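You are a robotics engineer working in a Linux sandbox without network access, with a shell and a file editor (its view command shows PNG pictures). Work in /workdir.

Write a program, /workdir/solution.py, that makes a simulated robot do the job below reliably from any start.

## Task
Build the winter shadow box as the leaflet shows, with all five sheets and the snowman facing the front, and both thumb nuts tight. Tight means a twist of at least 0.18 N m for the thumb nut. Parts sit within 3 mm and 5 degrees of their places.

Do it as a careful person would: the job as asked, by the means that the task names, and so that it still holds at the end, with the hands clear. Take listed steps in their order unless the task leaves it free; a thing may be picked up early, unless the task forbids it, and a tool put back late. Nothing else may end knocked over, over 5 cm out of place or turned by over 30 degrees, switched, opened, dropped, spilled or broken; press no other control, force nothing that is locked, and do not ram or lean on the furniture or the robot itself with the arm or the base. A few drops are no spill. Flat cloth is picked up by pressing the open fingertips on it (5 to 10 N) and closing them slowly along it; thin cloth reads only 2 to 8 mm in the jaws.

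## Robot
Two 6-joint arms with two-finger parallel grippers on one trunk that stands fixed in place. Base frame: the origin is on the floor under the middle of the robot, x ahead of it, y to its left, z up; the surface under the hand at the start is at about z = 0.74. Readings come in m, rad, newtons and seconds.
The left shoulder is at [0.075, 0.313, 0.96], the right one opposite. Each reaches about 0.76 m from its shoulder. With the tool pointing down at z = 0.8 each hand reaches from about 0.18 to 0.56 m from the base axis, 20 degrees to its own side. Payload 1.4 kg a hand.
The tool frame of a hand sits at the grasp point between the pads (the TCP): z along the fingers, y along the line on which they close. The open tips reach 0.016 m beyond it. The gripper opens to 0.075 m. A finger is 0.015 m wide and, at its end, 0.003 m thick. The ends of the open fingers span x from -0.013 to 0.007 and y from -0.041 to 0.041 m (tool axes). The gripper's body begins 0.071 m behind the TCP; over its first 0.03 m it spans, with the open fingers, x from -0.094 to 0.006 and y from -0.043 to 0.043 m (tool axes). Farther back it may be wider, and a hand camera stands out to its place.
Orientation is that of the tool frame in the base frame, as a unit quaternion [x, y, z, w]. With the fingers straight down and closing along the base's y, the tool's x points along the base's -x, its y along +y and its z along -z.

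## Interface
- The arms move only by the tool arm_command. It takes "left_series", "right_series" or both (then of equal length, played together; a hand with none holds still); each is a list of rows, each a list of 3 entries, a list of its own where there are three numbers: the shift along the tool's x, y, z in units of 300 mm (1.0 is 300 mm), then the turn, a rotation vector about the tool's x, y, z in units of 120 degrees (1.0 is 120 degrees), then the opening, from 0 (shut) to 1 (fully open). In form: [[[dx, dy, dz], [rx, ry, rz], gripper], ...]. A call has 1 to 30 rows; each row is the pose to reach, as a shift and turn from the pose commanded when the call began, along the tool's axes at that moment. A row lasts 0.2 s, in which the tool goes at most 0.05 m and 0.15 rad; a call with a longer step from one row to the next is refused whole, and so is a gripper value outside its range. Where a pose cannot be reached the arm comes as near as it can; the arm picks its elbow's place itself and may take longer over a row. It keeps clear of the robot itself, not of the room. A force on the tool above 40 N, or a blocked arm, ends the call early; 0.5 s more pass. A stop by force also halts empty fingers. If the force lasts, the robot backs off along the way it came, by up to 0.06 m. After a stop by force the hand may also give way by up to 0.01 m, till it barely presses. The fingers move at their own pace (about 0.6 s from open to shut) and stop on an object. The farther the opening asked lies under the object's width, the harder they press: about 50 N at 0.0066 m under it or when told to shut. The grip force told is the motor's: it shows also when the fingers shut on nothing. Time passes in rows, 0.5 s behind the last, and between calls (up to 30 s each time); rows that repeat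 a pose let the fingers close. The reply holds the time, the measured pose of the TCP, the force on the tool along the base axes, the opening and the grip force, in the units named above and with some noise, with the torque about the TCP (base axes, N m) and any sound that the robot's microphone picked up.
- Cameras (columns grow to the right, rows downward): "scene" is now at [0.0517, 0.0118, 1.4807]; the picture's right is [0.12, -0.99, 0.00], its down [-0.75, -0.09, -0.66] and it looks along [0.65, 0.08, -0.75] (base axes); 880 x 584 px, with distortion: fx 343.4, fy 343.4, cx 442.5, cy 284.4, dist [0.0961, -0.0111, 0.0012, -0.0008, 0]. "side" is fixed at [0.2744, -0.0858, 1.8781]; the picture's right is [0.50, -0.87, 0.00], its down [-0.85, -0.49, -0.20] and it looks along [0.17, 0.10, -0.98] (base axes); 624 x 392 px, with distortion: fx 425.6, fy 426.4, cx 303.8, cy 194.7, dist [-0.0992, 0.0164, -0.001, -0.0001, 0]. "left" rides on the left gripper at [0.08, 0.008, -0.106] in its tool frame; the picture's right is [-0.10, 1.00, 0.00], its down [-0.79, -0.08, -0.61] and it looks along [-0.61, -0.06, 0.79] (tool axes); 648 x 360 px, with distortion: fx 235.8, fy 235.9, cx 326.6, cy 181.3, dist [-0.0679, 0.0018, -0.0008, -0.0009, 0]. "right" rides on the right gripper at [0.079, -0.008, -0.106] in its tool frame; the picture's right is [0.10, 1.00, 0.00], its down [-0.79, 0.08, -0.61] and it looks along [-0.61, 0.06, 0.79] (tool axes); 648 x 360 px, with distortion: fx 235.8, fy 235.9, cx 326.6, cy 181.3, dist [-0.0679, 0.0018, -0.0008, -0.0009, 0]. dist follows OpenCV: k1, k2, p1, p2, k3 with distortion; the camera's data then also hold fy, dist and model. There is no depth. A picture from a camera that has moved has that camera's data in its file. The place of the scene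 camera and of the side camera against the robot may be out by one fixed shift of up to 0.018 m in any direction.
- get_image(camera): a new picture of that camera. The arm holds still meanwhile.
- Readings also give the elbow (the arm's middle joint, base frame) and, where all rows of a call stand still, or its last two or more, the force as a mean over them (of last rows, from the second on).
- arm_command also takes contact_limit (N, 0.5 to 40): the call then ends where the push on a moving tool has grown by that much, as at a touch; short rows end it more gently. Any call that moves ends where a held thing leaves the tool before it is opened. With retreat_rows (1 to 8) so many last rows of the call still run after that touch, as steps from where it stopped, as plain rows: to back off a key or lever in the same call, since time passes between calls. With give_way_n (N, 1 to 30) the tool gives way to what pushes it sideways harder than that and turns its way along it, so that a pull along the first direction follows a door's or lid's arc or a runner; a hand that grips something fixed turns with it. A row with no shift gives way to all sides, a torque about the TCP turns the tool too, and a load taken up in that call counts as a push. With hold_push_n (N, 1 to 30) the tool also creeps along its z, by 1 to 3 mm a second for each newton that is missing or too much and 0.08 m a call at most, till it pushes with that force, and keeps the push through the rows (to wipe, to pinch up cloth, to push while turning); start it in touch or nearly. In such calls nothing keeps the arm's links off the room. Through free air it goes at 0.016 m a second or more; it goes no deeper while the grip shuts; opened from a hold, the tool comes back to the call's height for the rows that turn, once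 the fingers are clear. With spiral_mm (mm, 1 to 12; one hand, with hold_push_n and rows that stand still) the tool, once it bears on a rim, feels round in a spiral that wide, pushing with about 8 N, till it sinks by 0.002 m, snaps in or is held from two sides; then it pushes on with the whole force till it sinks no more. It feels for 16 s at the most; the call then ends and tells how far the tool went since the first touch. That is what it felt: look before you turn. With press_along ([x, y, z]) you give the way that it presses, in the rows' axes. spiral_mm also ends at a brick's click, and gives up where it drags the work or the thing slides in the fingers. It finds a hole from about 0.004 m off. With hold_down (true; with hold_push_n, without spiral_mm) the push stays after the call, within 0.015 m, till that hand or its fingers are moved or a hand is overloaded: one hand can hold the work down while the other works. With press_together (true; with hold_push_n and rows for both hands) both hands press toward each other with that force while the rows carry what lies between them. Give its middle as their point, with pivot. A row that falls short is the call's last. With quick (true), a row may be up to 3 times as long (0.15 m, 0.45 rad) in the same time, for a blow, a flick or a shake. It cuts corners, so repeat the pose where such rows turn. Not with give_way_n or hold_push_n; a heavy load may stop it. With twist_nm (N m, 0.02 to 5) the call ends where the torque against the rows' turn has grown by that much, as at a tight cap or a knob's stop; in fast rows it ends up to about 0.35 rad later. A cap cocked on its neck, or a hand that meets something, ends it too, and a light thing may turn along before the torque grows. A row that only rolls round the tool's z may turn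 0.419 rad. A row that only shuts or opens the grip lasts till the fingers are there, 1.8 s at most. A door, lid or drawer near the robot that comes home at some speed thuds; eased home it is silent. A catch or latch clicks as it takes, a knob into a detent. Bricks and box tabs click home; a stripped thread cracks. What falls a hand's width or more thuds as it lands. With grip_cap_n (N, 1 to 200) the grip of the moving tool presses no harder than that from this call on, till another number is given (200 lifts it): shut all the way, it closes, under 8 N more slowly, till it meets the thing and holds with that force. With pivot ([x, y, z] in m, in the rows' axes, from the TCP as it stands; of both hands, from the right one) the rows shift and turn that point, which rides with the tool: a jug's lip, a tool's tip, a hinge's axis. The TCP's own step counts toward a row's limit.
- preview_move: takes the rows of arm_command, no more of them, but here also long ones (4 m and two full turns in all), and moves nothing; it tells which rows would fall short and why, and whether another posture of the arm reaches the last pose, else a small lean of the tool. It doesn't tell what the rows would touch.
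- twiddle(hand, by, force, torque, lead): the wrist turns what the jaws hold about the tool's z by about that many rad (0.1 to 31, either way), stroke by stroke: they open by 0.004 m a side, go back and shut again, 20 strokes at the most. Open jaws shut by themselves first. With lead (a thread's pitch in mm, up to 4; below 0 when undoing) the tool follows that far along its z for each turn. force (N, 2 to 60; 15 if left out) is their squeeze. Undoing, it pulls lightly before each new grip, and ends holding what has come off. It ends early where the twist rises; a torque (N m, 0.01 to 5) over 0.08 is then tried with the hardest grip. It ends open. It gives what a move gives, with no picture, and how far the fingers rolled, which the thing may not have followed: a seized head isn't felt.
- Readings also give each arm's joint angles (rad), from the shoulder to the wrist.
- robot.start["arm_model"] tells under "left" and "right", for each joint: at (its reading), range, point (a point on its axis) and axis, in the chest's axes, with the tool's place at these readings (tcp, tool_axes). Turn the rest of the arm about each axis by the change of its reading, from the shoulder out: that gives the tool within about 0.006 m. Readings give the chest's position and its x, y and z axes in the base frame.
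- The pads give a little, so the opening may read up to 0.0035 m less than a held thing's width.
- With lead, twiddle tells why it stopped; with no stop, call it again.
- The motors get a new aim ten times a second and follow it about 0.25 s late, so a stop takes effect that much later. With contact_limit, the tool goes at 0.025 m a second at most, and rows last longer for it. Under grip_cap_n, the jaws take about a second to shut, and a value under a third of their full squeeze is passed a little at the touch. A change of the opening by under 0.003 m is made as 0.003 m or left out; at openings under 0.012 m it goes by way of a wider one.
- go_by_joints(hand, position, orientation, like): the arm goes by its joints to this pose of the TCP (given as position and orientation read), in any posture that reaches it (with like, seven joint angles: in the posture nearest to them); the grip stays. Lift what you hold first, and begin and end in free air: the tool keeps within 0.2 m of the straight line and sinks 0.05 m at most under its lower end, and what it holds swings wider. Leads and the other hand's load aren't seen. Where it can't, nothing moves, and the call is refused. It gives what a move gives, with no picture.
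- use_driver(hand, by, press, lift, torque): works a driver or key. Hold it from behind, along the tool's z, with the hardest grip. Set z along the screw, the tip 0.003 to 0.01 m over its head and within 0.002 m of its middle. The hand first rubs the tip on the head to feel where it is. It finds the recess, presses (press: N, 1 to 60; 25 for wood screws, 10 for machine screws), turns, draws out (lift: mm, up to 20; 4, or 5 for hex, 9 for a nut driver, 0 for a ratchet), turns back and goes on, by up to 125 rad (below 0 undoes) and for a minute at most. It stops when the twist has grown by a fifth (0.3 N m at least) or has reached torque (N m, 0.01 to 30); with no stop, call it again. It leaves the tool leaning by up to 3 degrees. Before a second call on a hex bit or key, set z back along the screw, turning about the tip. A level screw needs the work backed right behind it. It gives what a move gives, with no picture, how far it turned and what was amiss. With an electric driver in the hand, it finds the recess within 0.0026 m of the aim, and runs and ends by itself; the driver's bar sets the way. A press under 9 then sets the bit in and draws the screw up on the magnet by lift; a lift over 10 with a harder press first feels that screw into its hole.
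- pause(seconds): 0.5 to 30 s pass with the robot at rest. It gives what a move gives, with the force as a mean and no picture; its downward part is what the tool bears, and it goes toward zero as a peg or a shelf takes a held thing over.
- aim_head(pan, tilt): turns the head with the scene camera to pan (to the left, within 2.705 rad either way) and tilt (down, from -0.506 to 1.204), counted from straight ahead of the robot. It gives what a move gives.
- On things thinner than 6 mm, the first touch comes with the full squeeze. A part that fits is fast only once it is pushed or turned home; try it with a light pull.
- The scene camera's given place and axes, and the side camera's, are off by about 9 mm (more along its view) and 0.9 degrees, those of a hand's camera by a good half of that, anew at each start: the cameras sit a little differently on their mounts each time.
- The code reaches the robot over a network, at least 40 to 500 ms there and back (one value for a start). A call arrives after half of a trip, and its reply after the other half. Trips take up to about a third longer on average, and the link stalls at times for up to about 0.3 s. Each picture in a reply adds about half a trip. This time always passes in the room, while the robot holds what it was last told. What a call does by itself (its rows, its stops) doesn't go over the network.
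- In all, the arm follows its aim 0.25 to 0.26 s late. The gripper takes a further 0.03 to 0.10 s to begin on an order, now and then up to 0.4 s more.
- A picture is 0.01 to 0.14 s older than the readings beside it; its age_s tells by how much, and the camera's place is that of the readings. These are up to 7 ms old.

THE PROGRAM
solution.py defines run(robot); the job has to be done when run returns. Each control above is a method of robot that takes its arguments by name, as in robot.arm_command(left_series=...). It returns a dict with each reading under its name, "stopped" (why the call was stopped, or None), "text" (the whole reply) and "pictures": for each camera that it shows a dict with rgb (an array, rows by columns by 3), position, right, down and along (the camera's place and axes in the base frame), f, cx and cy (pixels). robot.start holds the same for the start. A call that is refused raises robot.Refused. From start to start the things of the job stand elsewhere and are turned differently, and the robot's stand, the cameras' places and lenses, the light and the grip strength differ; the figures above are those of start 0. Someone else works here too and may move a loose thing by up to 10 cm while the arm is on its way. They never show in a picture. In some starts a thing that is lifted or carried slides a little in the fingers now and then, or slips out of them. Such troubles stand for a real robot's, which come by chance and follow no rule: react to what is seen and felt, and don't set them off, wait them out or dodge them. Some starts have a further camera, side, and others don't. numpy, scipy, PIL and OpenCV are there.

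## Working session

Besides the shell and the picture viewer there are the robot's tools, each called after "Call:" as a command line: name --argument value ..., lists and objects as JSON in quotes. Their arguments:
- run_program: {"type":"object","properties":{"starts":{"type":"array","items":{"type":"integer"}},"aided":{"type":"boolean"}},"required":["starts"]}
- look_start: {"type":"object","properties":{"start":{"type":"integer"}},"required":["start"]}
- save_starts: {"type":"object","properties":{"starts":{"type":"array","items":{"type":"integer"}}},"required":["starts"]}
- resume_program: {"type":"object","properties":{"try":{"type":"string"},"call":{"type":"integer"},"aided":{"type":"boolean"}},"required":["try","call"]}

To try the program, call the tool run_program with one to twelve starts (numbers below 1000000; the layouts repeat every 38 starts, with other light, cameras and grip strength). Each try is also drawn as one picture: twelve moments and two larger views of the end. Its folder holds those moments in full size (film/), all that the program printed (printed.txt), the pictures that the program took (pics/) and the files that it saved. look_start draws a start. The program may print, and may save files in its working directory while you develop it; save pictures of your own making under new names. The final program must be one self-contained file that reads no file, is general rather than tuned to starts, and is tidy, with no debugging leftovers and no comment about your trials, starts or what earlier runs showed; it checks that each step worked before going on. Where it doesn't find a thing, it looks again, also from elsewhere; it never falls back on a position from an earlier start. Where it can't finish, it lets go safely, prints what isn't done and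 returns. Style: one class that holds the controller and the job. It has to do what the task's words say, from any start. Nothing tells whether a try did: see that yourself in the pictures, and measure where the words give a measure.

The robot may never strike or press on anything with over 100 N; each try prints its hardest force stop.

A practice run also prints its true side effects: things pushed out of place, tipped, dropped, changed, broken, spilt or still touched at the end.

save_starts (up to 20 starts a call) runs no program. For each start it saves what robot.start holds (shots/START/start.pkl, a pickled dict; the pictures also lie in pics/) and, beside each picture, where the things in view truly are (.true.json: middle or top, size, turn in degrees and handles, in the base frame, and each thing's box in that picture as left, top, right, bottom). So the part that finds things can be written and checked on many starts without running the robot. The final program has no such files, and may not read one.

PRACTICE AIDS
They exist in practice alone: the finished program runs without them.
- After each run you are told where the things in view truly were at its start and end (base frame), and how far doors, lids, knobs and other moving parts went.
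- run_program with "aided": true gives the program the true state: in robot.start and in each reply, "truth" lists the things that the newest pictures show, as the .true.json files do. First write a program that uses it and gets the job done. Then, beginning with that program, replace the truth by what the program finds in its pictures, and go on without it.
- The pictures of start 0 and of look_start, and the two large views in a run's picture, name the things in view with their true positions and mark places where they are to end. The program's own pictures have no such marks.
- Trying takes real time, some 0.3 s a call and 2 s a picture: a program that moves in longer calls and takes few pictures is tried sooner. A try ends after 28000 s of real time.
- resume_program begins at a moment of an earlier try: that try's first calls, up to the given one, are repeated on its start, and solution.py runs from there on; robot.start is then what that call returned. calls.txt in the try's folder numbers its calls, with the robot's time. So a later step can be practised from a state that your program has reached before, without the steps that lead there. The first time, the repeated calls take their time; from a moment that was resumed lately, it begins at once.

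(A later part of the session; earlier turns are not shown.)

```bash
cd /workdir && ls && wc -l src/* && cat mk.py && cat src/a_head.py src/b_model.py
```

```text
__pycache__
b1.py
b2.py
base.py
bundle.py
c2.py
cal.pkl
close.pkl
common.py
dev.py
dq.pkl
e1.py
e2.py
e3.py
e4.py
e5.py
e6.py
ed.py
geo.py
geo2.py
k2.py
kin.py
lib.py
lying.pkl
mk.py
pics
reach.py
runs
shots
sights.pkl
solution.py
src
start0
sum.py
t1.py
t10.py
t11.py
t12.py
t13.py
t14.py
t15.py
t16.py
t17.py
t18.py
t19.py
t2.py
t20.py
t21.py
t22.py
t23.py
t24.py
t25.py
t26.py
t27.py
t28.py
t29.py
t29h.py
t3.py
t30.py
t31.py
t32.py
t33.py
t34.py
t35.py
t36.py
t37.py
t38.py
t4.py
t5.py
t6.py
t7.py
t8.py
t9.py
v
views.pkl
views2.pkl
views3.pkl
views4.pkl
vis0.py
  235 src/a_head.py
  222 src/b_model.py
  179 src/c_vision.py
   53 src/d_colour.py
  243 src/e_control.py
   71 src/f_look.py
  244 src/g_find.py
  145 src/h_plan.py
  239 src/i_handle.py
  129 src/j_job.py
 1760 total
import sys,glob,re,base64,zlib
src=''.join(open(f).read() for f in sorted(glob.glob('/workdir/src/[a-y]_*.py')))
if sys.argv[1]=='final':
    src=''.join(l for l in src.splitlines(True) if 'DBG' not in l)+open('/workdir/src/z_run.py').read()
else:
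    st,call=None,0
    if len(sys.argv)>2:
        call=int(sys.argv[3]); st=base64.b64encode(zlib.compress(open(f'/workdir/runs/{sys.argv[2]}/state_{call}.pkl','rb').read())).decode()
    src+=open('/workdir/dev.py').read()+f'STATE={st!r}\nCALL={call}\n'+open(sys.argv[1]).read()
compile(src,'solution.py','exec'); open('/workdir/solution.py','w').write(src)
"""Builds the winter shadow box with two soft arms, by camera and kinematics alone.

All poses are 4 x 4 matrices in the base frame. Lengths are in metres, except in tables that are scaled by MM.
"""
import functools
import itertools
import math
from types import SimpleNamespace

import cv2
import numpy as np
from scipy.spatial.transform import Rotation

MM = 1e-3
DEG = math.pi / 180


# ---------------------------------------------------------------- poses

def rotv(vector):
    return cv2.Rodrigues(np.asarray(vector, float))[0]


def logm(R):
    return Rotation.from_matrix(R).as_rotvec()


def rx(a):
    c, s = math.cos(a), math.sin(a)
    return np.array([[1, 0, 0], [0, c, -s], [0, s, c]])


def ry(a):
    c, s = math.cos(a), math.sin(a)
    return np.array([[c, 0, s], [0, 1, 0], [-s, 0, c]])


def rz(a):
    c, s = math.cos(a), math.sin(a)
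    return np.array([[c, -s, 0], [s, c, 0], [0, 0, 1]])


def pose(p=(0, 0, 0), R=None):
    T = np.eye(4)
    T[:3, 3] = p
    if R is not None:
        T[:3, :3] = R
    return T


def inv(T):
    return pose(-T[:3, :3].T @ T[:3, 3], T[:3, :3].T)


def apply(T, points):
    return np.asarray(points) @ T[:3, :3].T + T[:3, 3]


def twist(v):
    """The pose made of a shift v[:3] and a rotation vector v[3:]."""
    return pose(v[:3], rotv(v[3:]))


def untwist(T):
    return np.r_[T[:3, 3], logm(T[:3, :3])]


def shifted(T, dx=0.0, dy=0.0, dz=0.0):
    return pose((dx, dy, dz)) @ T


def heading(T, axis=0):
    return math.atan2(T[1, axis], T[0, axis])


def wrap(angle):
    return (angle + math.pi) % (2 * math.pi) - math.pi


def unit(v):
    return v / (np.linalg.norm(v, axis=-1, keepdims=True) + 1e-12)


def aim(yaw=0.0, pitch=0.0):
    """Tool axes with the camera behind the fingers as seen along yaw, the fingers leaning ahead by pitch."""
    return rz(yaw) @ ry(math.pi - pitch)


def between(A, B, step=0.02, turn=0.08):
    """Poses on the straight way from A to B, without A."""
    shift, spin = B[:3, 3] - A[:3, 3], logm(A[:3, :3].T @ B[:3, :3])
    n = max(1, math.ceil(np.linalg.norm(shift) / step), math.ceil(np.linalg.norm(spin) / turn))
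    return [pose(A[:3, 3] + shift * k / n, A[:3, :3] @ rotv(spin * k / n)) for k in range(1, n + 1)]


# ---------------------------------------------------------------- the arms

SIDE = {"left": 1.0, "right": -1.0}
OTHER = {"left": "right", "right": "left"}
SHOULDER = np.array([0.06, 0.3, 0.96])
OUTSET, UPPER, FORE, ELBOW_SET, LINK, HAND, CRANK = 0.0204, 0.264, 0.2523, 0.2402, 0.0739, 0.1663, 0.0445
Q_LOW = np.array([-2.58, -1.53, 0.30, -1.535, 0.04, -2.059])
Q_HIGH = np.array([3.0, 2.059, 3.05, 1.535, 3.10, 2.059])
LAG = np.array([[7, 18, 12, 13, 11, 10], [7, 20, 16, 15, 11, 10]]) * 1e-3
PLAY = np.array([3, 2, 1, 1, 1, 1]) * 1e-3
STIFFNESS = np.array([80, 80, 80, 10, 10, 10.0])
GIVE = np.array([0, 0.9, 0.5, 7, 7, 0]) * 1e-3
LEVERS = np.array([0.45, 0.45, 0.35, 0.25, 0.18, 0.1])
JAW = 0.075


def skeleton(hand, q):
    """The tool pose, and a point on each joint's axis with that axis."""
    s = SIDE[hand]
    base = rz(-s * q[0])
    slopes = q[1], q[1] + q[2] - ELBOW_SET, q[1] + q[2] + q[3]
    points = [SHOULDER * [1, s, 1]]
    points.append(points[0] + OUTSET * base[:, 0])
    for length, slope in zip((UPPER, FORE, LINK), slopes):
        points.append(points[-1] + length * (base @ [math.sin(slope), 0, math.cos(slope)]))
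    points.append(points[-1])
    wrist = base @ ry(slopes[2])
    R = wrist @ rx(-s * (q[4] - math.pi / 2)) @ rz(-s * q[5])
    axes = [-s * base[:, 2], base[:, 1], base[:, 1], base[:, 1], -s * wrist[:, 0], -s * R[:, 2]]
    return pose(points[-1] + R @ [CRANK, 0, HAND], R), np.array(points), np.array(axes)


def sag(hand, q):
    """How far the arm's own weight bends each joint beyond its motor."""
    T, points, axes = skeleton(hand, q)
    masses = [(1, points[1:3].mean(0), 1.0), (2, points[2:4].mean(0), 1.0), (3, points[4], 0.5),
              (5, apply(T, (-0.03, 0, -0.1)), 0.9)]
    return GIVE * sum(np.cross(at - points, [0, 0, -9.8 * mass]) * axes * (np.arange(6) <= link)[:, None]
                      for link, at, mass in masses).sum(1)


def forward(hand, q):
    return skeleton(hand, q)[0]


def jacobian(T, points, axes):
    """How a pose T shifts and turns, in its own axes, for a turn about each of the axes."""
    return np.vstack([(np.cross(axes, T[:3, 3] - points) @ T[:3, :3]).T, (axes @ T[:3, :3]).T])


def inverse(hand, T):
    """Joint angles for a tool pose; out of reach, the elbow's angle comes out beyond its range."""
    s, R = SIDE[hand], T[:3, :3]
    w = T[:3, 3] - R @ [CRANK, 0, HAND] - SHOULDER * [1, s, 1]
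    swing = math.atan2(w[1], w[0])
    M = rz(-swing) @ R
    slope = math.atan2(-M[0, 2], -M[2, 2]) + math.pi
    r, z = math.hypot(w[0], w[1]) - OUTSET - LINK * math.sin(slope), w[2] - LINK * math.cos(slope)
    c = (r * r + z * z - UPPER ** 2 - FORE ** 2) / (2 * UPPER * FORE)
    bend = math.acos(max(-1.0, min(1.0, c)))
    lift = math.atan2(r, z) - math.atan2(FORE * math.sin(bend), UPPER + FORE * math.cos(bend))
    elbow = bend + ELBOW_SET - max(0.0, c - 1.0)
    return np.array([-s * swing, lift, elbow, slope - lift - elbow,
                     math.pi / 2 + s * math.asin(max(-1.0, min(1.0, M[1, 2]))), -s * math.atan2(M[1, 0], M[1, 1])])


def slack(q):
    """How far the joint nearest to the end of its range is from that end."""
    return float(min((q - Q_LOW).min(), (Q_HIGH - q).min()))


def length(*stops):
    """Roughly how far the hand moves along a chain of joint angles."""
    return float(np.linalg.norm(np.diff(stops, axis=0) * LEVERS, axis=1).sum())


def hand_blocks(hand, opening):
    """The hand as blocks of eight corners each, in the tool frame."""
    def block(near, far):
        return np.array([(x, y, z) for z, xs, ys in (near, far) for x in xs for y in ys], float) * MM

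    half, side = opening / MM / 2, 8 * SIDE[hand]
    levels = [(16, -9, 2.6), (-10, -31, 7.5), (-40, -58, 20), (-55, -94, 26), (-72, -94, 26)]
    blocks = []
    for s in (1, -1):
        cuts = [(z, (x, 6), (s * half, s * (half + thick))) for z, x, thick in levels]
        blocks += [block(a, b) for a, b in zip(cuts, cuts[1:])]
    for z0, z1, xs, ys in ((-60, -101, (-94, 6), (-43, 43)), (-101, -200, (-78, -11), (-33, 33)),
                           (-108, -120, (-11, 75), (side - 6, side + 6)),
                           (-99, -133, (72, 105), (side - 13, side + 13))):
        blocks.append(block((z0, xs, ys), (z1, xs, ys)))
    return blocks


def spread(block, gap=0.012):
    """Points that cover the faces of a block."""
    cube = block.reshape(2, 2, 2, 3)
    counts = [math.ceil(np.linalg.norm(np.diff(cube, axis=k), axis=-1).max() / gap) + 1 for k in range(3)]
    blends = [np.c_[1 - t, t] for t in (np.linspace(0, 1, n) for n in counts)]
    points = np.einsum("ai,bj,ck,ijkx->abcx", *blends, cube)
    outside = np.ones(counts, bool)
    outside[1:-1, 1:-1, 1:-1] = False
    return points[outside]


@functools.lru_cache(maxsize=None)
def hand_points(hand, opening_mm):
    """Points on the hand, and the room that each should be given."""
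    points = np.vstack([spread(block, 0.007 if block[0, 2] > 0 else 0.016)
                        for block in hand_blocks(hand, opening_mm * MM)])
    points = points[np.unique((points * 1e4).round(), axis=0, return_index=True)[1]]
    return points, np.clip(-0.06 * points[:, 2], 0, 0.005)


def distance(points, room, solids):
    """The least gap between some points, each with its room round it, and some solids."""
    frames, low, high = (np.array(column) for column in zip(*solids))
    local = np.einsum("sni,sij->snj", points - frames[:, None, :3, 3], frames[:, :3, :3], optimize=True)
    out = np.maximum(low[:, None] - local, local - high[:, None])
    return float((np.linalg.norm(np.maximum(out, 0), axis=-1) + np.minimum(out.max(-1), 0) - room).min())


def near(points, solids, margin):
    """Those solids that may come within margin of the points."""
    frames, low, high = (np.array(column) for column in zip(*solids))
    middle = np.einsum("sij,sj->si", frames[:, :3, :3], (low + high) / 2) + frames[:, :3, 3]
    half = np.einsum("sij,sj->si", np.abs(frames[:, :3, :3]), (high - low) / 2) + margin
    close = ((middle - half < points.max(0)) & (middle + half > points.min(0))).all(1)
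    return list(itertools.compress(solids, close))


def solid_points(solids, gap=0.012):
    return np.vstack([apply(frame, spread(np.array(list(itertools.product(*zip(low, high)))), gap))
                      for frame, low, high in solids])


def eased(count):
    """Shares of a way, up to all of it, that start and end gently."""
    t = np.arange(1, count + 1) / count
    return t - 0.7 * np.sin(2 * math.pi * t) / (2 * math.pi)

# ---------------------------------------------------------------- the kit
# The box frame has its origin on the table under the middle of the shadow box, x to its back and y to its left.
# An outline is an array of rows: a point, the edge's direction there, and the way it must face to be seen.
# A solid is a box given as (pose, low corner, high corner).

BOARD_LOW, BOARD_HIGH = np.array([-116, -360, 0]) * MM, np.array([144, 360, 9]) * MM
BOARD_TOP, FLOOR_TOP, RING_TOP, WALL_TOP, ROOF_TOP, STUD_TOP = np.array([9, 21, 27.7, 123, 131, 141.5]) * MM
WALL_MIDDLE, WALL_FRONT = 75.7 * MM, -32 * MM
STUDS = np.array([[20, 78.3], [20, -78.3]]) * MM
RINGS = {"snowman": np.array([-54, 40]) * MM, "fir": np.array([-54, -45]) * MM}
SLOTS = {"night sky": 60 * MM, "village": 40 * MM, "fir wood": 20 * MM, "snowdrift": 0.0, "front arch": -20 * MM}
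RAILS_X, RAILS_Y = (np.arange(5) * 45 - 76) * MM, 235 * MM
SHEET_COLOURS = {"night sky": "blue", "village": "purple", "fir wood": "green", "snowdrift": "white", "front arch": "red"}


def solid(low, high, T=None, scale=MM):
    return np.eye(4) if T is None else T, np.minimum(low, high) * scale, np.maximum(low, high) * scale


def moved_solids(T, solids):
    return [(T @ frame, low, high) for frame, low, high in solids]


def moved(T, outline):
    return np.hstack([apply(T, outline[:, :3]), outline[:, 3:6] @ T[:3, :3].T, outline[:, 6:] @ T[:3, :3].T])


def line(a, b, count, facing=(0, 0, 0), scale=MM):
    a, b = np.array(a) * scale, np.array(b) * scale
    points = a + (b - a) * ((np.arange(count) + 0.5) / count)[:, None]
    return np.hstack([points, np.tile(np.r_[unit(b - a), facing], (count, 1))])


def circle(centre, radius, count, facing=0):
    a = np.arange(count) * 2 * math.pi / count
    out = np.c_[np.cos(a), np.sin(a), 0 * a]
    return np.hstack([np.array(centre) + radius * out, np.cross([0, 0, 1], out), facing * out])


def frame_model():
    """Outline and solids of the shadow box's frame."""
    edges = [line((-74, -90, 21), (-74, 90, 21), 24), line((73.5, -60, 21), (73.5, 60, 21), 16)]
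    solids = [solid((-74, -90, 9), (74, 90, 21))]
    for s in (1, -1):
        solids += [solid((-32, s * 73.5, 21), (72, s * 87, 123)), solid((-31, s * 64.5, 21), (71, s * 73.5, 122.5))]
        edges += [line((-74, s * 90, 21), (-40, s * 90, 21), 5), line((-32, s * 87, 123), (72, s * 87, 123), 20)]
        for x, tooth in ((-32, -31), (72, 71)):
            edges += [line((x, s * 87, 21), (x, s * 87, 123), 18), line((x, s * 74, 123), (x, s * 87, 123), 3),
                      line((tooth, s * 64.5, 21), (tooth, s * 64.5, 111), 14)]
        for x in (slot / MM for slot in SLOTS.values()):
            edges.append(line((x - 3, s * 73.5, 123), (x + 3, s * 73.5, 123), 2))
            for e in (1, -1):
                edges += [line((x + e * 2.17, s * 64.5, 24), (x + e * 2.17, s * 64.5, 105), 10, (0, -s, 0)),
                          line((x + e * 4.2, s * 66.5, 123), (x + e * 4.2, s * 71.5, 123), 2)]
            if x < 50:
                edges.append(line((x + 6.2, s * 64.5, 123), (x + 13.8, s * 64.5, 123), 3))
    for x, y in RINGS.values():
        edges += [circle((x, y, RING_TOP), 17.2 * MM, 24), circle((x, y, RING_TOP), 13.55 * MM, 20)]
    return np.vstack(edges), solids


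def board_model():
    """Outline and solids of the board with its rails."""
    edges = [line((x, -360, 9), (x, 360, 9), 60) for x in (-115.8, 143.6)]
    edges += [line((-116, y, 9), (144, y, 9), 24) for y in (-360, 360)]
    solids = [solid(BOARD_LOW, BOARD_HIGH, scale=1)]
    for x in RAILS_X / MM:
        edges += [line((x - 8.3, 175, z), (x - 8.3, 295, z), 10) for z in (9, 22)]
        solids.append(solid((x - 8.3, 174.5, 9), (x + 8.3, 295.5, 22)))
    return np.vstack(edges), solids


FRAME_OUTLINE, FRAME_SOLIDS = frame_model()
BOARD_OUTLINE, BOARD_SOLIDS = board_model()
BODY = [solid((-200, -500, 0), (160, 500, 840)), solid((-200, -500, 0), (140, 500, 885)),
        solid((-50, 230, 0), (130, 370, 990)), solid((-50, -230, 0), (130, -370, 990))]


def finger_outline(opening):
    """The fingers' outline as their own hand's camera sees it."""
    edges = []
    for s in (1, -1):
        def at(x, thick, z):
            return np.array([x, s * (opening / MM / 2 + thick), z])

        tip, heel = at(5.6, 2.56, 15.8), at(-8.1, 0, 16)
        kink = at(5.07, 7.49, -10)
        for a, b, count in ((tip, kink, 12), (kink, at(5.55, 23.65, -50), 16), (heel, at(-46.6, 1.83, -30), 14),
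                            (at(6, 0, 16), heel, 5), (tip, at(5.6, 0, 15.8), 3)):
            edges.append(line(a + 0.18 * (b - a), b - 0.12 * (b - a), count))
    return np.vstack(edges)


def ball(centre, radius, low, high, colour):
    angles = np.linspace(*np.arcsin(np.clip((np.array([low, high]) - centre) / radius, -1, 1)), 9)[:-1]
    return [(radius * math.cos(a), centre + radius * math.sin(a), colour) for a in angles]


def band(radii, heights, lean=0.0, count=16):
    """Points on circles about z, each with a surface normal that leans up from the level by lean."""
    rings = [circle((0, 0, z * MM), r * MM, count, 1) for r, z in np.broadcast(radii, heights)]
    points = np.vstack(rings)
    return np.c_[points[:, :3], points[:, 6:8] * math.cos(lean), np.full(len(points), math.sin(lean))]


def turned_part(profile, **facts):
    """A solid of revolution about z, from rows of radius, height and the colour of the way to the next row."""
    rim = np.array([row[:2] for row in profile], float) * MM
    normals, colours = unit(np.diff(rim, axis=0)[:, ::-1] * [1, -1]), [row[2] for row in profile]
    levels = np.arange(rim[0, 1] + 0.5 * MM, rim[-1, 1], 1.5 * MM)
    radii = np.interp(levels, rim[:, 1], rim[:, 0])

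    def hidden(points, eye):
        way = (eye - points)[:, None]
        along = (levels - points[:, 2:]) / (way[..., 2] + 1e-9)
        passing = np.linalg.norm(points[:, None, :2] + along[..., None] * way[..., :2], axis=-1)
        return ((along > 0) & (passing < radii - 0.35 * MM)).any(1)

    def outline(eye):
        bearing, out = math.atan2(eye[1], eye[0]), math.hypot(eye[0], eye[1])
        rows = [np.zeros((0, 9))]
        for k, (a, b, (nr, nz)) in enumerate(zip(rim, rim[1:], normals)):
            cosine = (nr * a[0] - nz * (eye[2] - a[1])) / (nr * out + 1e-12)
            for angle in (math.acos(cosine), -math.acos(cosine)) if abs(cosine) < 1 else ():
                ends = [rz(bearing + angle) @ [r, 0, z] for r, z in (a, b)]
                rows.append(line(*ends, max(1, round(np.linalg.norm(b - a) / (2 * MM))), scale=1))
            if k:
                ring = circle((0, 0, a[1]), a[0], max(6, round(a[0] / (0.4 * MM))))
                radial = ring[:, :2] @ eye[:2] / max(a[0], 1e-6) - a[0]
                below, above = (n[0] * radial + n[1] * (eye[2] - a[1]) > 0 for n in normals[k - 1:k + 1])
                rows.append(ring[(below | above) if colours[k - 1] != colours[k] else below != above])
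        rows = np.vstack(rows)
        return rows[~hidden(rows[:, :3], eye)]

    radius, height = rim.max(0)
    step = np.linspace(rim[0, 1], height, 1 + math.ceil((height - rim[0, 1]) / 0.02))
    widths = [radii[(levels > a) & (levels < b)].max() for a, b in zip(step, step[1:])]
    return SimpleNamespace(
        outline=outline, hidden=hidden, own=[], radius=radius, height=height, **facts,
        solids=[solid((-w, -w, a), (w, w, b), scale=1) for w, a, b in zip(widths, step, step[1:])])


def brick_outline(x, y, low, high, count):
    corners = [(-x, -y), (x, -y), (x, y), (-x, y)]
    return np.vstack([line((*a, z0), (*(a if z0 != z1 else b), z1), count if z0 == z1 else 2)
                      for a, b in zip(corners, corners[1:] + corners[:1])
                      for z0, z1 in ((low, low), (high, high), (low, high))])


def square_part(outline, solids, **facts):
    return SimpleNamespace(outline=lambda eye: outline, own=solids, solids=solids, **facts)


# A part's paint tells where each colour shows on it; its first colour is the one to look for.
# Its waist is the height of the place to grip, and its width the size across that place.
STUD = turned_part([(2.9, 123, "steel")] + ball(138.6, 2.9, 138.6, 141.5, "steel") + [(0, 141.5, "steel")])
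SNOWMAN = turned_part(
    [(0, 0, "pink"), (12.6, 0, "pink"), (12.6, 7.2, "pink")] + ball(19, 13, 7.2, 30.6, "white")
    + ball(38.2, 9.5, 30.6, 45.9, "white")
    + [(5.5, 45.9, "black"), (10, 45.9, "black"), (10, 48.1, "black"), (7.5, 48.1, "teal"), (7.5, 51, "teal"),
       (6.5, 51, "black"), (6.5, 59, "black"), (0, 59, "black")],
    paint={"pink": np.vstack([band(12.6, [1.5, 5]), band(8, 0, -math.pi / 2)]),
           "white": np.vstack([band(12.5, [17, 23], 0.2), band(9, 37)]),
           "black": np.vstack([band(6.5, [53, 57]), band(4, 59, math.pi / 2)])},
    waist=19 * MM, width=26 * MM, lying=(95 * DEG, 12.6 * MM))
FIR = turned_part(
    [(0, 0, "yellow"), (12.8, 0, "yellow"), (12.8, 7, "yellow"), (3.5, 7, "brown"), (3.5, 13, "green"),
     (14.4, 13, "green"), (14.4, 21.1, "green"), (8.9, 28.4, "green"), (11.4, 28.4, "green"), (11.4, 36.2, "green"),
     (6.9, 42, "green"), (8.1, 42, "green"), (0, 61, "green")],
    paint={"green": np.vstack([band(14, [15, 20]), band([10.5, 11, 6.5, 3], [25, 33, 44, 52], 0.4)]),
           "yellow": np.vstack([band(12.6, [1.5, 5], -0.7), band(8, 0, -math.pi / 2)])},
    waist=18 * MM, width=28.5 * MM, lying=(101 * DEG, 14.2 * MM))
NUT = turned_part(
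    [(0, 0, "brass"), (6.2, 0, "brass"), (6.2, 3.9, "brass"), (12.5, 3.9, "brass"), (12.5, 12.8, "face"),
     (2.9, 12.8, "hole"), (0, 12.8, "hole")],
    paint={"yellow": np.vstack([band([6, 11], 13, math.pi / 2), band(12.7, [6, 11])]),
           "not yellow": band(19, 8, math.pi / 2)},
    waist=9 * MM, width=25.6 * MM, lying=None)
ROOF = square_part(
    np.vstack([brick_outline(56, 92, 0, 8, 16), brick_outline(9, 17.2, 8, 30, 5)]
              + [circle(np.array([0, y, 8]) * MM, 3.1 * MM, 10) for y in (-78, 78)]),
    [solid((-56, -92, 0), (56, 92, 8)), solid((-9, -17.2, 8), (9, 17.2, 30))],
    paint={"red": np.vstack([band([3, 8], 30, math.pi / 2), band(9, [14, 24])]),
           "white": band([42, 52], 8, math.pi / 2)},
    waist=21 * MM, lying=None)
SHEET = square_part(brick_outline(2, 70, 0, 100, 16), [solid((-2, -70, 0), (2, 70, 100))], waist=94 * MM, width=4 * MM)
NOSE = np.array([(r, 0, 38) for r in (10.5, 11.5, 12.5, 13.5)]) * MM
BUTTON = np.array([(12.6, 0, 23)]) * MM
FIGURES, NUTS = ("snowman", "fir"), ("first nut", "second nut")
PARTS = {"snowman": SNOWMAN, "fir": FIR, "roof": ROOF, **dict.fromkeys(NUTS, NUT), **dict.fromkeys(SLOTS, SHEET)}


# The poses against the box in which each part is in its place.
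SEATS = {**{name: [pose((x, y, FLOOR_TOP), rz(math.pi))] for name, (x, y) in RINGS.items()},
         **{name: [pose((x, 0, FLOOR_TOP))] for name, x in SLOTS.items()},
         "roof": [pose((STUDS[0, 0], 0, WALL_TOP), rz(turn)) for turn in (0, math.pi)],
         **{name: [pose((x, y, ROOF_TOP))] for name, (x, y) in zip(NUTS, STUDS)}}


def patch(xs, ys, z):
    return np.array([(x * MM, y * MM, z * MM, 0, 0, 1) for x in xs for y in ys])


BOX_PAINT = {"wood": np.vstack([patch([-108, -96], range(-350, 351, 50), 9), patch([-80, -40, 0], [-350, 350], 9)]),
             "not wood": np.vstack([patch([-126, -140], range(-350, 351, 50), 0), patch([-80, -40, 0], [-372, 372], 0)]),
             "white": patch([-66, -20, 20, 60], [-15, 15], 21)}


def box_outline(eye, roofed):
    studs = [moved(pose((x, y, 0)), STUD.outline(eye - [x, y, 0])[::2]) for x, y in STUDS]
    return np.vstack([FRAME_OUTLINE, *studs, *[moved(SEATS["roof"][0], ROOF.outline(eye))] * (2 * roofed)])


def lies(T):
    return T[2, 2] < 0.7


def closest_twin(part, T, other):
    """Of the poses that look like T, the one that is turned most like the other."""
    turns = (0, math.pi) if part.own else np.arange(360) * DEG
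    return T @ pose(R=max((rz(a) for a in turns), key=lambda R: np.sum(T[:3, :3] @ R * other[:3, :3])))
```

```bash
cd /workdir && cat src/e_control.py src/f_look.py
```

```text
# ---------------------------------------------------------------- the controller and the job

# The calibration holds for each arm: joint offsets, joint play, the shoulder's twist and the camera's twist.
# Behind both arms stand x, y and yaw of the box.
BLOCK = {"left": 0, "right": 24}
ARM_MEAN = np.r_[np.zeros(6), -3e-3, -1.7e-3, -0.5e-3, np.zeros(15)]
ARM_SPREAD = np.r_[0.012, 0.02, 0.02, 0.06, 0.05, 0.03, [0.7e-3] * 6, [0.015] * 3, [0.02] * 3, [0.005] * 3, [0.008] * 3]
PINCH = np.array([-1, 0, 9]) * MM
WORK_X = 0.385
GRIP_FORCE = {**dict.fromkeys(PARTS, 30), **dict.fromkeys(FIGURES + NUTS, 15)}


class Trouble(Exception):
    """A step cannot be done from where things are now."""


class Moved(Trouble):
    """A thing is not where the plan had it; one that is named has to be searched for."""


class ShadowBoxBuilder:
    def __init__(self, robot):
        self.robot = robot
        self.reading = robot.start
        self.table = 0.74
        self.state = np.r_[ARM_MEAN, ARM_MEAN, 1.0, 0, 0]
        self.doubt = np.diag(np.r_[ARM_SPREAD, ARM_SPREAD, 1e-4, 1e-4, 1e-4] ** 2)
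        self.arms = {}
        for hand in SIDE:
            tool = self.read_tool(hand)
            self.arms[hand] = SimpleNamespace(
                sent=tool, q=self.read_joints(hand), play=np.zeros(6), strain=np.zeros(6), lag=LAG.copy(),
                jaw=self.opening(hand), eye=inv(tool) @ make_view(robot.start["pictures"][hand]).pose)
        self.things = {}
        self.done = []
        self.face_known = False
        self.back = math.inf
        self.random = np.random.default_rng(0)

    # ------------------------------------------------------------ readings and calibration

    def read_tool(self, hand):
        return pose(self.reading[hand + "_position"],
                    Rotation.from_quat(self.reading[hand + "_orientation"]).as_matrix())

    def read_joints(self, hand):
        """The motors' angles, sharpened by the finer reading of the tool's pose."""
        q = np.delete(self.reading[hand + "_joint angles"], 2)
        T, points, axes = skeleton(hand, q)
        weights = np.repeat([5.0, 0.8], 3)
        rows = np.vstack([jacobian(T, points, axes) * weights[:, None], np.eye(6)])
        miss = untwist(inv(T) @ self.read_tool(hand)) * weights
        return q + np.linalg.lstsq(rows, np.r_[miss, np.zeros(6)], rcond=None)[0]

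    def opening(self, hand):
        return self.reading[hand + "_opening"]

    def errors(self, hand):
        return self.state[BLOCK[hand]:BLOCK[hand] + 24].reshape(4, 6)

    def mount(self, hand):
        shoulder = pose(SHOULDER * [1, SIDE[hand], 1])
        return shoulder @ twist(self.errors(hand)[2]) @ inv(shoulder)

    def joints(self, hand):
        """The joints' true angles."""
        arm, (offsets, play) = self.arms[hand], self.errors(hand)[:2]
        return arm.q + offsets + sag(hand, arm.q) + play * arm.play

    def tool(self, hand, q=None):
        return self.mount(hand) @ forward(hand, self.joints(hand) if q is None else q)

    def eye(self, hand):
        return self.arms[hand].eye @ twist(self.errors(hand)[3])

    def solve(self, hand, T):
        return inverse(hand, inv(self.mount(hand)) @ T)

    def reserve(self, hand, T):
        """The room that the joints have left at a tool pose; below zero it is out of reach."""
        return slack(self.solve(hand, T) - self.errors(hand)[0]) - 0.03

    @property
    def box(self):
        return pose((self.state[48], self.state[49], self.table), rz(self.state[50]))

    def learn(self, measure, noise):
        """One step of an iterated Kalman filter; measure() gives the miss and its slope at the present state."""
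        before = self.state.copy()
        for _ in range(3):
            miss, slope = measure()
            gain = self.doubt @ slope.T @ np.linalg.inv(slope @ self.doubt @ slope.T + noise)
            self.state = before + gain @ (miss + slope @ (self.state - before))
        self.doubt = self.doubt - gain @ slope @ self.doubt
        self.doubt = (self.doubt + self.doubt.T) / 2

    def loosen_box(self, shift, turn):
        self.doubt[48:, 48:] += np.diag([shift, shift, turn]) ** 2

    def box_in_camera(self, hand):
        """Where the hand's camera should see the box, and how that twists with the state."""
        first, mount, box = BLOCK[hand], self.mount(hand), self.box
        T, points, axes = skeleton(hand, self.joints(hand))
        camera = mount @ T @ self.eye(hand)
        slope = np.zeros((6, len(self.state)))
        joints = jacobian(box, apply(mount, points), axes @ mount[:3, :3].T)
        slope[:, first:first + 12] = -np.hstack([joints, joints * self.arms[hand].play])
        for column, frame in ((12, pose(apply(mount, points[0]))), (18, camera)):
            slope[:3, first + column:first + column + 3] = -box[:3, :3].T @ frame[:3, :3]
            slope[:, first + column + 3:first + column + 6] = -jacobian(box, frame[:3, 3], frame[:3, :3].T)
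        slope[:2, 48:50], slope[5, 50] = box[:2, :2].T, 1
        return inv(camera) @ box, slope

    # ------------------------------------------------------------ moving

    def note(self, reply):
        self.reading = reply
        for hand, arm in self.arms.items():
            self.follow(arm, self.read_joints(hand))

    @staticmethod
    def follow(arm, q):
        arm.play, arm.q = np.clip(arm.play + (q - arm.q) / PLAY, -1, 1), q

    def send(self, series, **options):
        """Plays poses, given as the readings count them, to the motors. Tells whether all of them ran."""
        rows = {}
        for hand, poses in series.items():
            arm = self.arms[hand]
            steps = [untwist(inv(arm.sent) @ T) for T in poses]
            rows[hand + "_series"] = [[list(step[:3] / 0.3), list(step[3:] / (120 * DEG)), min(1.0, arm.jaw / JAW)]
                                      for step in steps]
        reply = self.robot.arm_command(**rows, **options)
        self.note(reply)
        for hand, poses in series.items():
            self.arms[hand].sent = poses[-1]
        if reply["stopped"] or "short" in reply["text"]:
            print("DBG stop", reply["stopped"], [l for l in reply["text"].split("\n") if l.split(":")[0] not in reply or "short" in l])
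            for hand in series:
                self.regain(hand)
            return False
        return True

    def regain(self, hand):
        """After a call that ended early or steered itself, makes the commanded pose a known one again."""
        here = self.read_tool(hand)
        self.note(self.robot.go_by_joints(hand=hand, position=list(here[:3, 3]), like=self.reading[hand + "_joint angles"],
                                          orientation=list(Rotation.from_matrix(here[:3, :3]).as_quat())))
        self.arms[hand].sent, self.arms[hand].strain = here, np.zeros(6)

    def commands(self, hand, path, forces=None):
        """Motor angles that carry the joints along a path of true angles in spite of friction and play.

        forces holds for each step the force, in the base frame, that the fingertips are to exert.
        """
        arm = self.arms[hand]
        offsets, play = self.errors(hand)[:2]
        lead = inverse(hand, arm.sent) - arm.q - arm.strain
        push = np.clip(lead / np.where(lead > 0, *arm.lag), -1, 1)
        last, result = self.joints(hand), []
        for k, q in enumerate(path):
            push, last = np.clip(push + (q - last) / 0.002, -1, 1), q
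            arm.strain = np.zeros(6)
            if forces is not None:
                T, points, axes = skeleton(hand, q)
                arm.strain = np.cross(axes, apply(T, PINCH) - points) @ forces[k] / STIFFNESS
            lag = np.where(push > 0, *arm.lag) - play
            result.append(q - offsets - sag(hand, q - offsets) + push * lag + arm.strain)
        return result

    def play_out(self, commands, **options):
        """Sends motor angles for one hand or both, with rows put in between where a step is too long."""
        last = {hand: self.arms[hand].sent for hand in commands}
        series = {hand: [] for hand in commands}
        for row in zip(*commands.values()):
            goals = {hand: forward(hand, np.clip(q, Q_LOW, Q_HIGH)) for hand, q in zip(commands, row)}
            ways = {hand: between(last[hand], goals[hand], 0.047, 0.14) for hand in commands}
            for hand, way in ways.items():
                series[hand] += way + way[-1:] * (max(map(len, ways.values())) - len(way))
            last = goals
        count = max(map(len, series.values()))
        return all(self.send({hand: poses[k:k + 30] for hand, poses in series.items()}, **options)
                   for k in range(0, count, 30))

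    def drive(self, paths, forces=None, **options):
        commands = {hand: self.commands(hand, path, forces and forces[hand]) for hand, path in paths.items()}
        for hand, path in paths.items():
            for q in path[:-3]:
                self.follow(self.arms[hand], q - self.errors(hand)[0] - sag(hand, q))
        done = self.play_out(commands, **options)
        for hand, path in paths.items() if done and not forces else ():
            self.learn_lag(hand, np.diff(path, axis=0)[-4:])
        return done

    def learn_lag(self, hand, steps):
        """Notes how far friction keeps those joints behind that have just made their last steps in one direction."""
        arm = self.arms[hand]
        lead = inverse(hand, arm.sent) - arm.q
        for lag, usual, way in zip(arm.lag, LAG, (1, -1)):
            steady = (way * steps > -1e-4).all(0) & (way * steps.sum(0) > 0.012)
            lag += 0.3 * steady * (np.clip(way * lead, 0.3 * usual, 2.5 * usual) - lag)

    def straight(self, hand, goal, step=0.012, force=None, start=None):
        """Moves the tool in a straight line, towards the end of it pushing with force if that is given."""
        way = between(self.tool(hand) if start is None else start, goal, step, 5 * step)
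        way += way[-1:] * (1 if force is None else 3)
        if min(self.reserve(hand, T) for T in way) < -0.06:
            raise Trouble(f"the {hand} hand does not reach {goal[:3, 3].round(3)}")
        shares = np.clip(np.arange(4 - len(way), 4) / 3, 0, 1)
        return self.drive({hand: [self.solve(hand, T) for T in way]},
                          None if force is None else {hand: np.outer(shares, force)})

    def grip(self, hand, opening, force=200):
        self.arms[hand].jaw = opening
        self.send({hand: [self.arms[hand].sent]}, grip_cap_n=force)
        return self.opening(hand)

    def settle(self, hand, goal, point=PINCH, tolerance=0.7 * MM):
        """Brings a point that rides with the tool over its place at the goal.

        A joint cannot creep, so the wrist's joints step back a little and come again to where they are needed.
        """
        arm, target, bias = self.arms[hand], apply(goal, point), np.zeros(6)
        for _ in range(5):
            here, q = self.tool(hand), self.joints(hand)
            miss = target - apply(here, point)
            if np.linalg.norm(miss[:2]) < tolerance and abs(miss[2]) < 3 * MM:
                return True
            _, points, axes = skeleton(hand, q)
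            slope = np.cross(axes, apply(here, point) - points).T
            if np.linalg.norm(miss) > 4 * MM or np.linalg.svd(slope[:2, 3:5])[1][-1] < 0.07:
                self.straight(hand, goal, 0.004, start=shifted(goal, dz=0.008))
                continue
            change = np.zeros(6)
            change[3:5] = np.linalg.solve(slope[:2, 3:5], miss[:2])
            way = np.where(slope[2] > 0.03, -1, np.where(slope[2] < -0.03, 1, np.sign(change))) * (np.abs(change) > 1e-3)
            sent = inverse(hand, arm.sent)
            there = np.where(way != 0, arm.q + change + way * (np.where(way > 0, *arm.lag) + bias), sent)
            back = np.where(way != 0, arm.q + way * (np.minimum(change * way, 0) - np.where(way < 0, *arm.lag) - 0.014), sent)
            self.play_out({hand: [back, back, (back + 2 * there) / 3, there, there]})
            bias += 0.6 * way * np.clip(q + change - self.joints(hand), -0.005, 0.005)
        return False
    # ------------------------------------------------------------ looking

    def view_of(self, camera, picture):
        """A view whose pose is calibrated, and in which the robot's own parts are marked."""
        view = make_view(picture)
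        view.camera = camera
        if camera in SIDE:
            view.pose = self.tool(camera) @ self.eye(camera)
        self.mark_robot(view)
        return view

    def mark_robot(self, view):
        view.covered[:] = 0
        for hand in SIDE:
            T, own = self.tool(hand), hand == view.camera
            for block in hand_blocks(hand, self.opening(hand))[:9 if own else None]:
                cover(view, apply(T, spread(block, 0.03)), 3 if own else 5)
            if not own:
                joints = apply(self.mount(hand), skeleton(hand, self.joints(hand))[1])
                cube = 0.04 * np.array(list(itertools.product((-1, 1), repeat=3)))
                for a, b in zip(joints[1:4], joints[2:5]):
                    cover(view, np.vstack([a + cube, b + cube]), 2)

    def snap(self, camera):
        return self.view_of(camera, self.robot.get_image(camera=camera)["pictures"][camera])

    def calibrate_eye(self, hand):
        """Finds how the camera sits on its hand, from the outline of the open fingers."""
        view, outline = self.snap(hand), finger_outline(self.opening(hand))
        view.covered[:] = 0
        tool = self.tool(hand)
        fits = [fit_pose([view], lambda eye: outline, tool @ pose(np.array(shift) * 4 * MM), [0.012] * 3 + [0.02] * 3,
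                         reaches=(10, 7, 5, 3, 2, 2)) for shift in itertools.product((-1, 1), repeat=3)]
        best = max(fits, key=lambda fit: fit.match)
        if best.match < 0.8:
            return False
        seen = inv(view.pose) @ best.pose

        def measure():
            eye, slope = self.eye(hand), np.zeros((6, len(self.state)))
            slope[:3, BLOCK[hand] + 18:BLOCK[hand] + 21] = -eye[:3, :3]
            slope[:, BLOCK[hand] + 21:BLOCK[hand] + 24] = -jacobian(np.eye(4), eye[:3, 3], eye[:3, :3].T)
            return untwist(eye @ seen), slope

        self.learn(measure, 3 * np.linalg.inv(best.information + np.eye(6)))
        return True

    def sight_box(self, view, search=False):
        """Finds the box in a view and corrects the view's pose by it; a hand's view also teaches the calibration."""
        box, solids = self.box, self.solids()
        for span in (0.07,) if view.camera not in SIDE else (0.15,) if search else (0.0, 0.03):
            fit = fit_box(view, box, solids, span, "roof" in self.done)
            print('DBG sight', view.camera, span, round(fit.match,2), fit.count, untwist(inv(box) @ fit.pose)*1000)
            if fit.count < 120:
                return False
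            if fit.match > 0.74:
                break
        else:
            return False
        seen = inv(view.pose) @ fit.pose
        view.pose = box @ inv(seen)
        if view.camera in SIDE:
            def measure():
                expected, slope = self.box_in_camera(view.camera)
                return untwist(inv(expected) @ seen), slope

            self.loosen_box(0.2 * MM, 0.5e-3)
            noise = 2 * np.linalg.inv(fit.information + np.eye(6)) + np.diag([0.5 * MM] * 3 + [0.002] * 3) ** 2
            self.learn(measure, noise)
            view.pose = self.box @ inv(seen)
        return True
```

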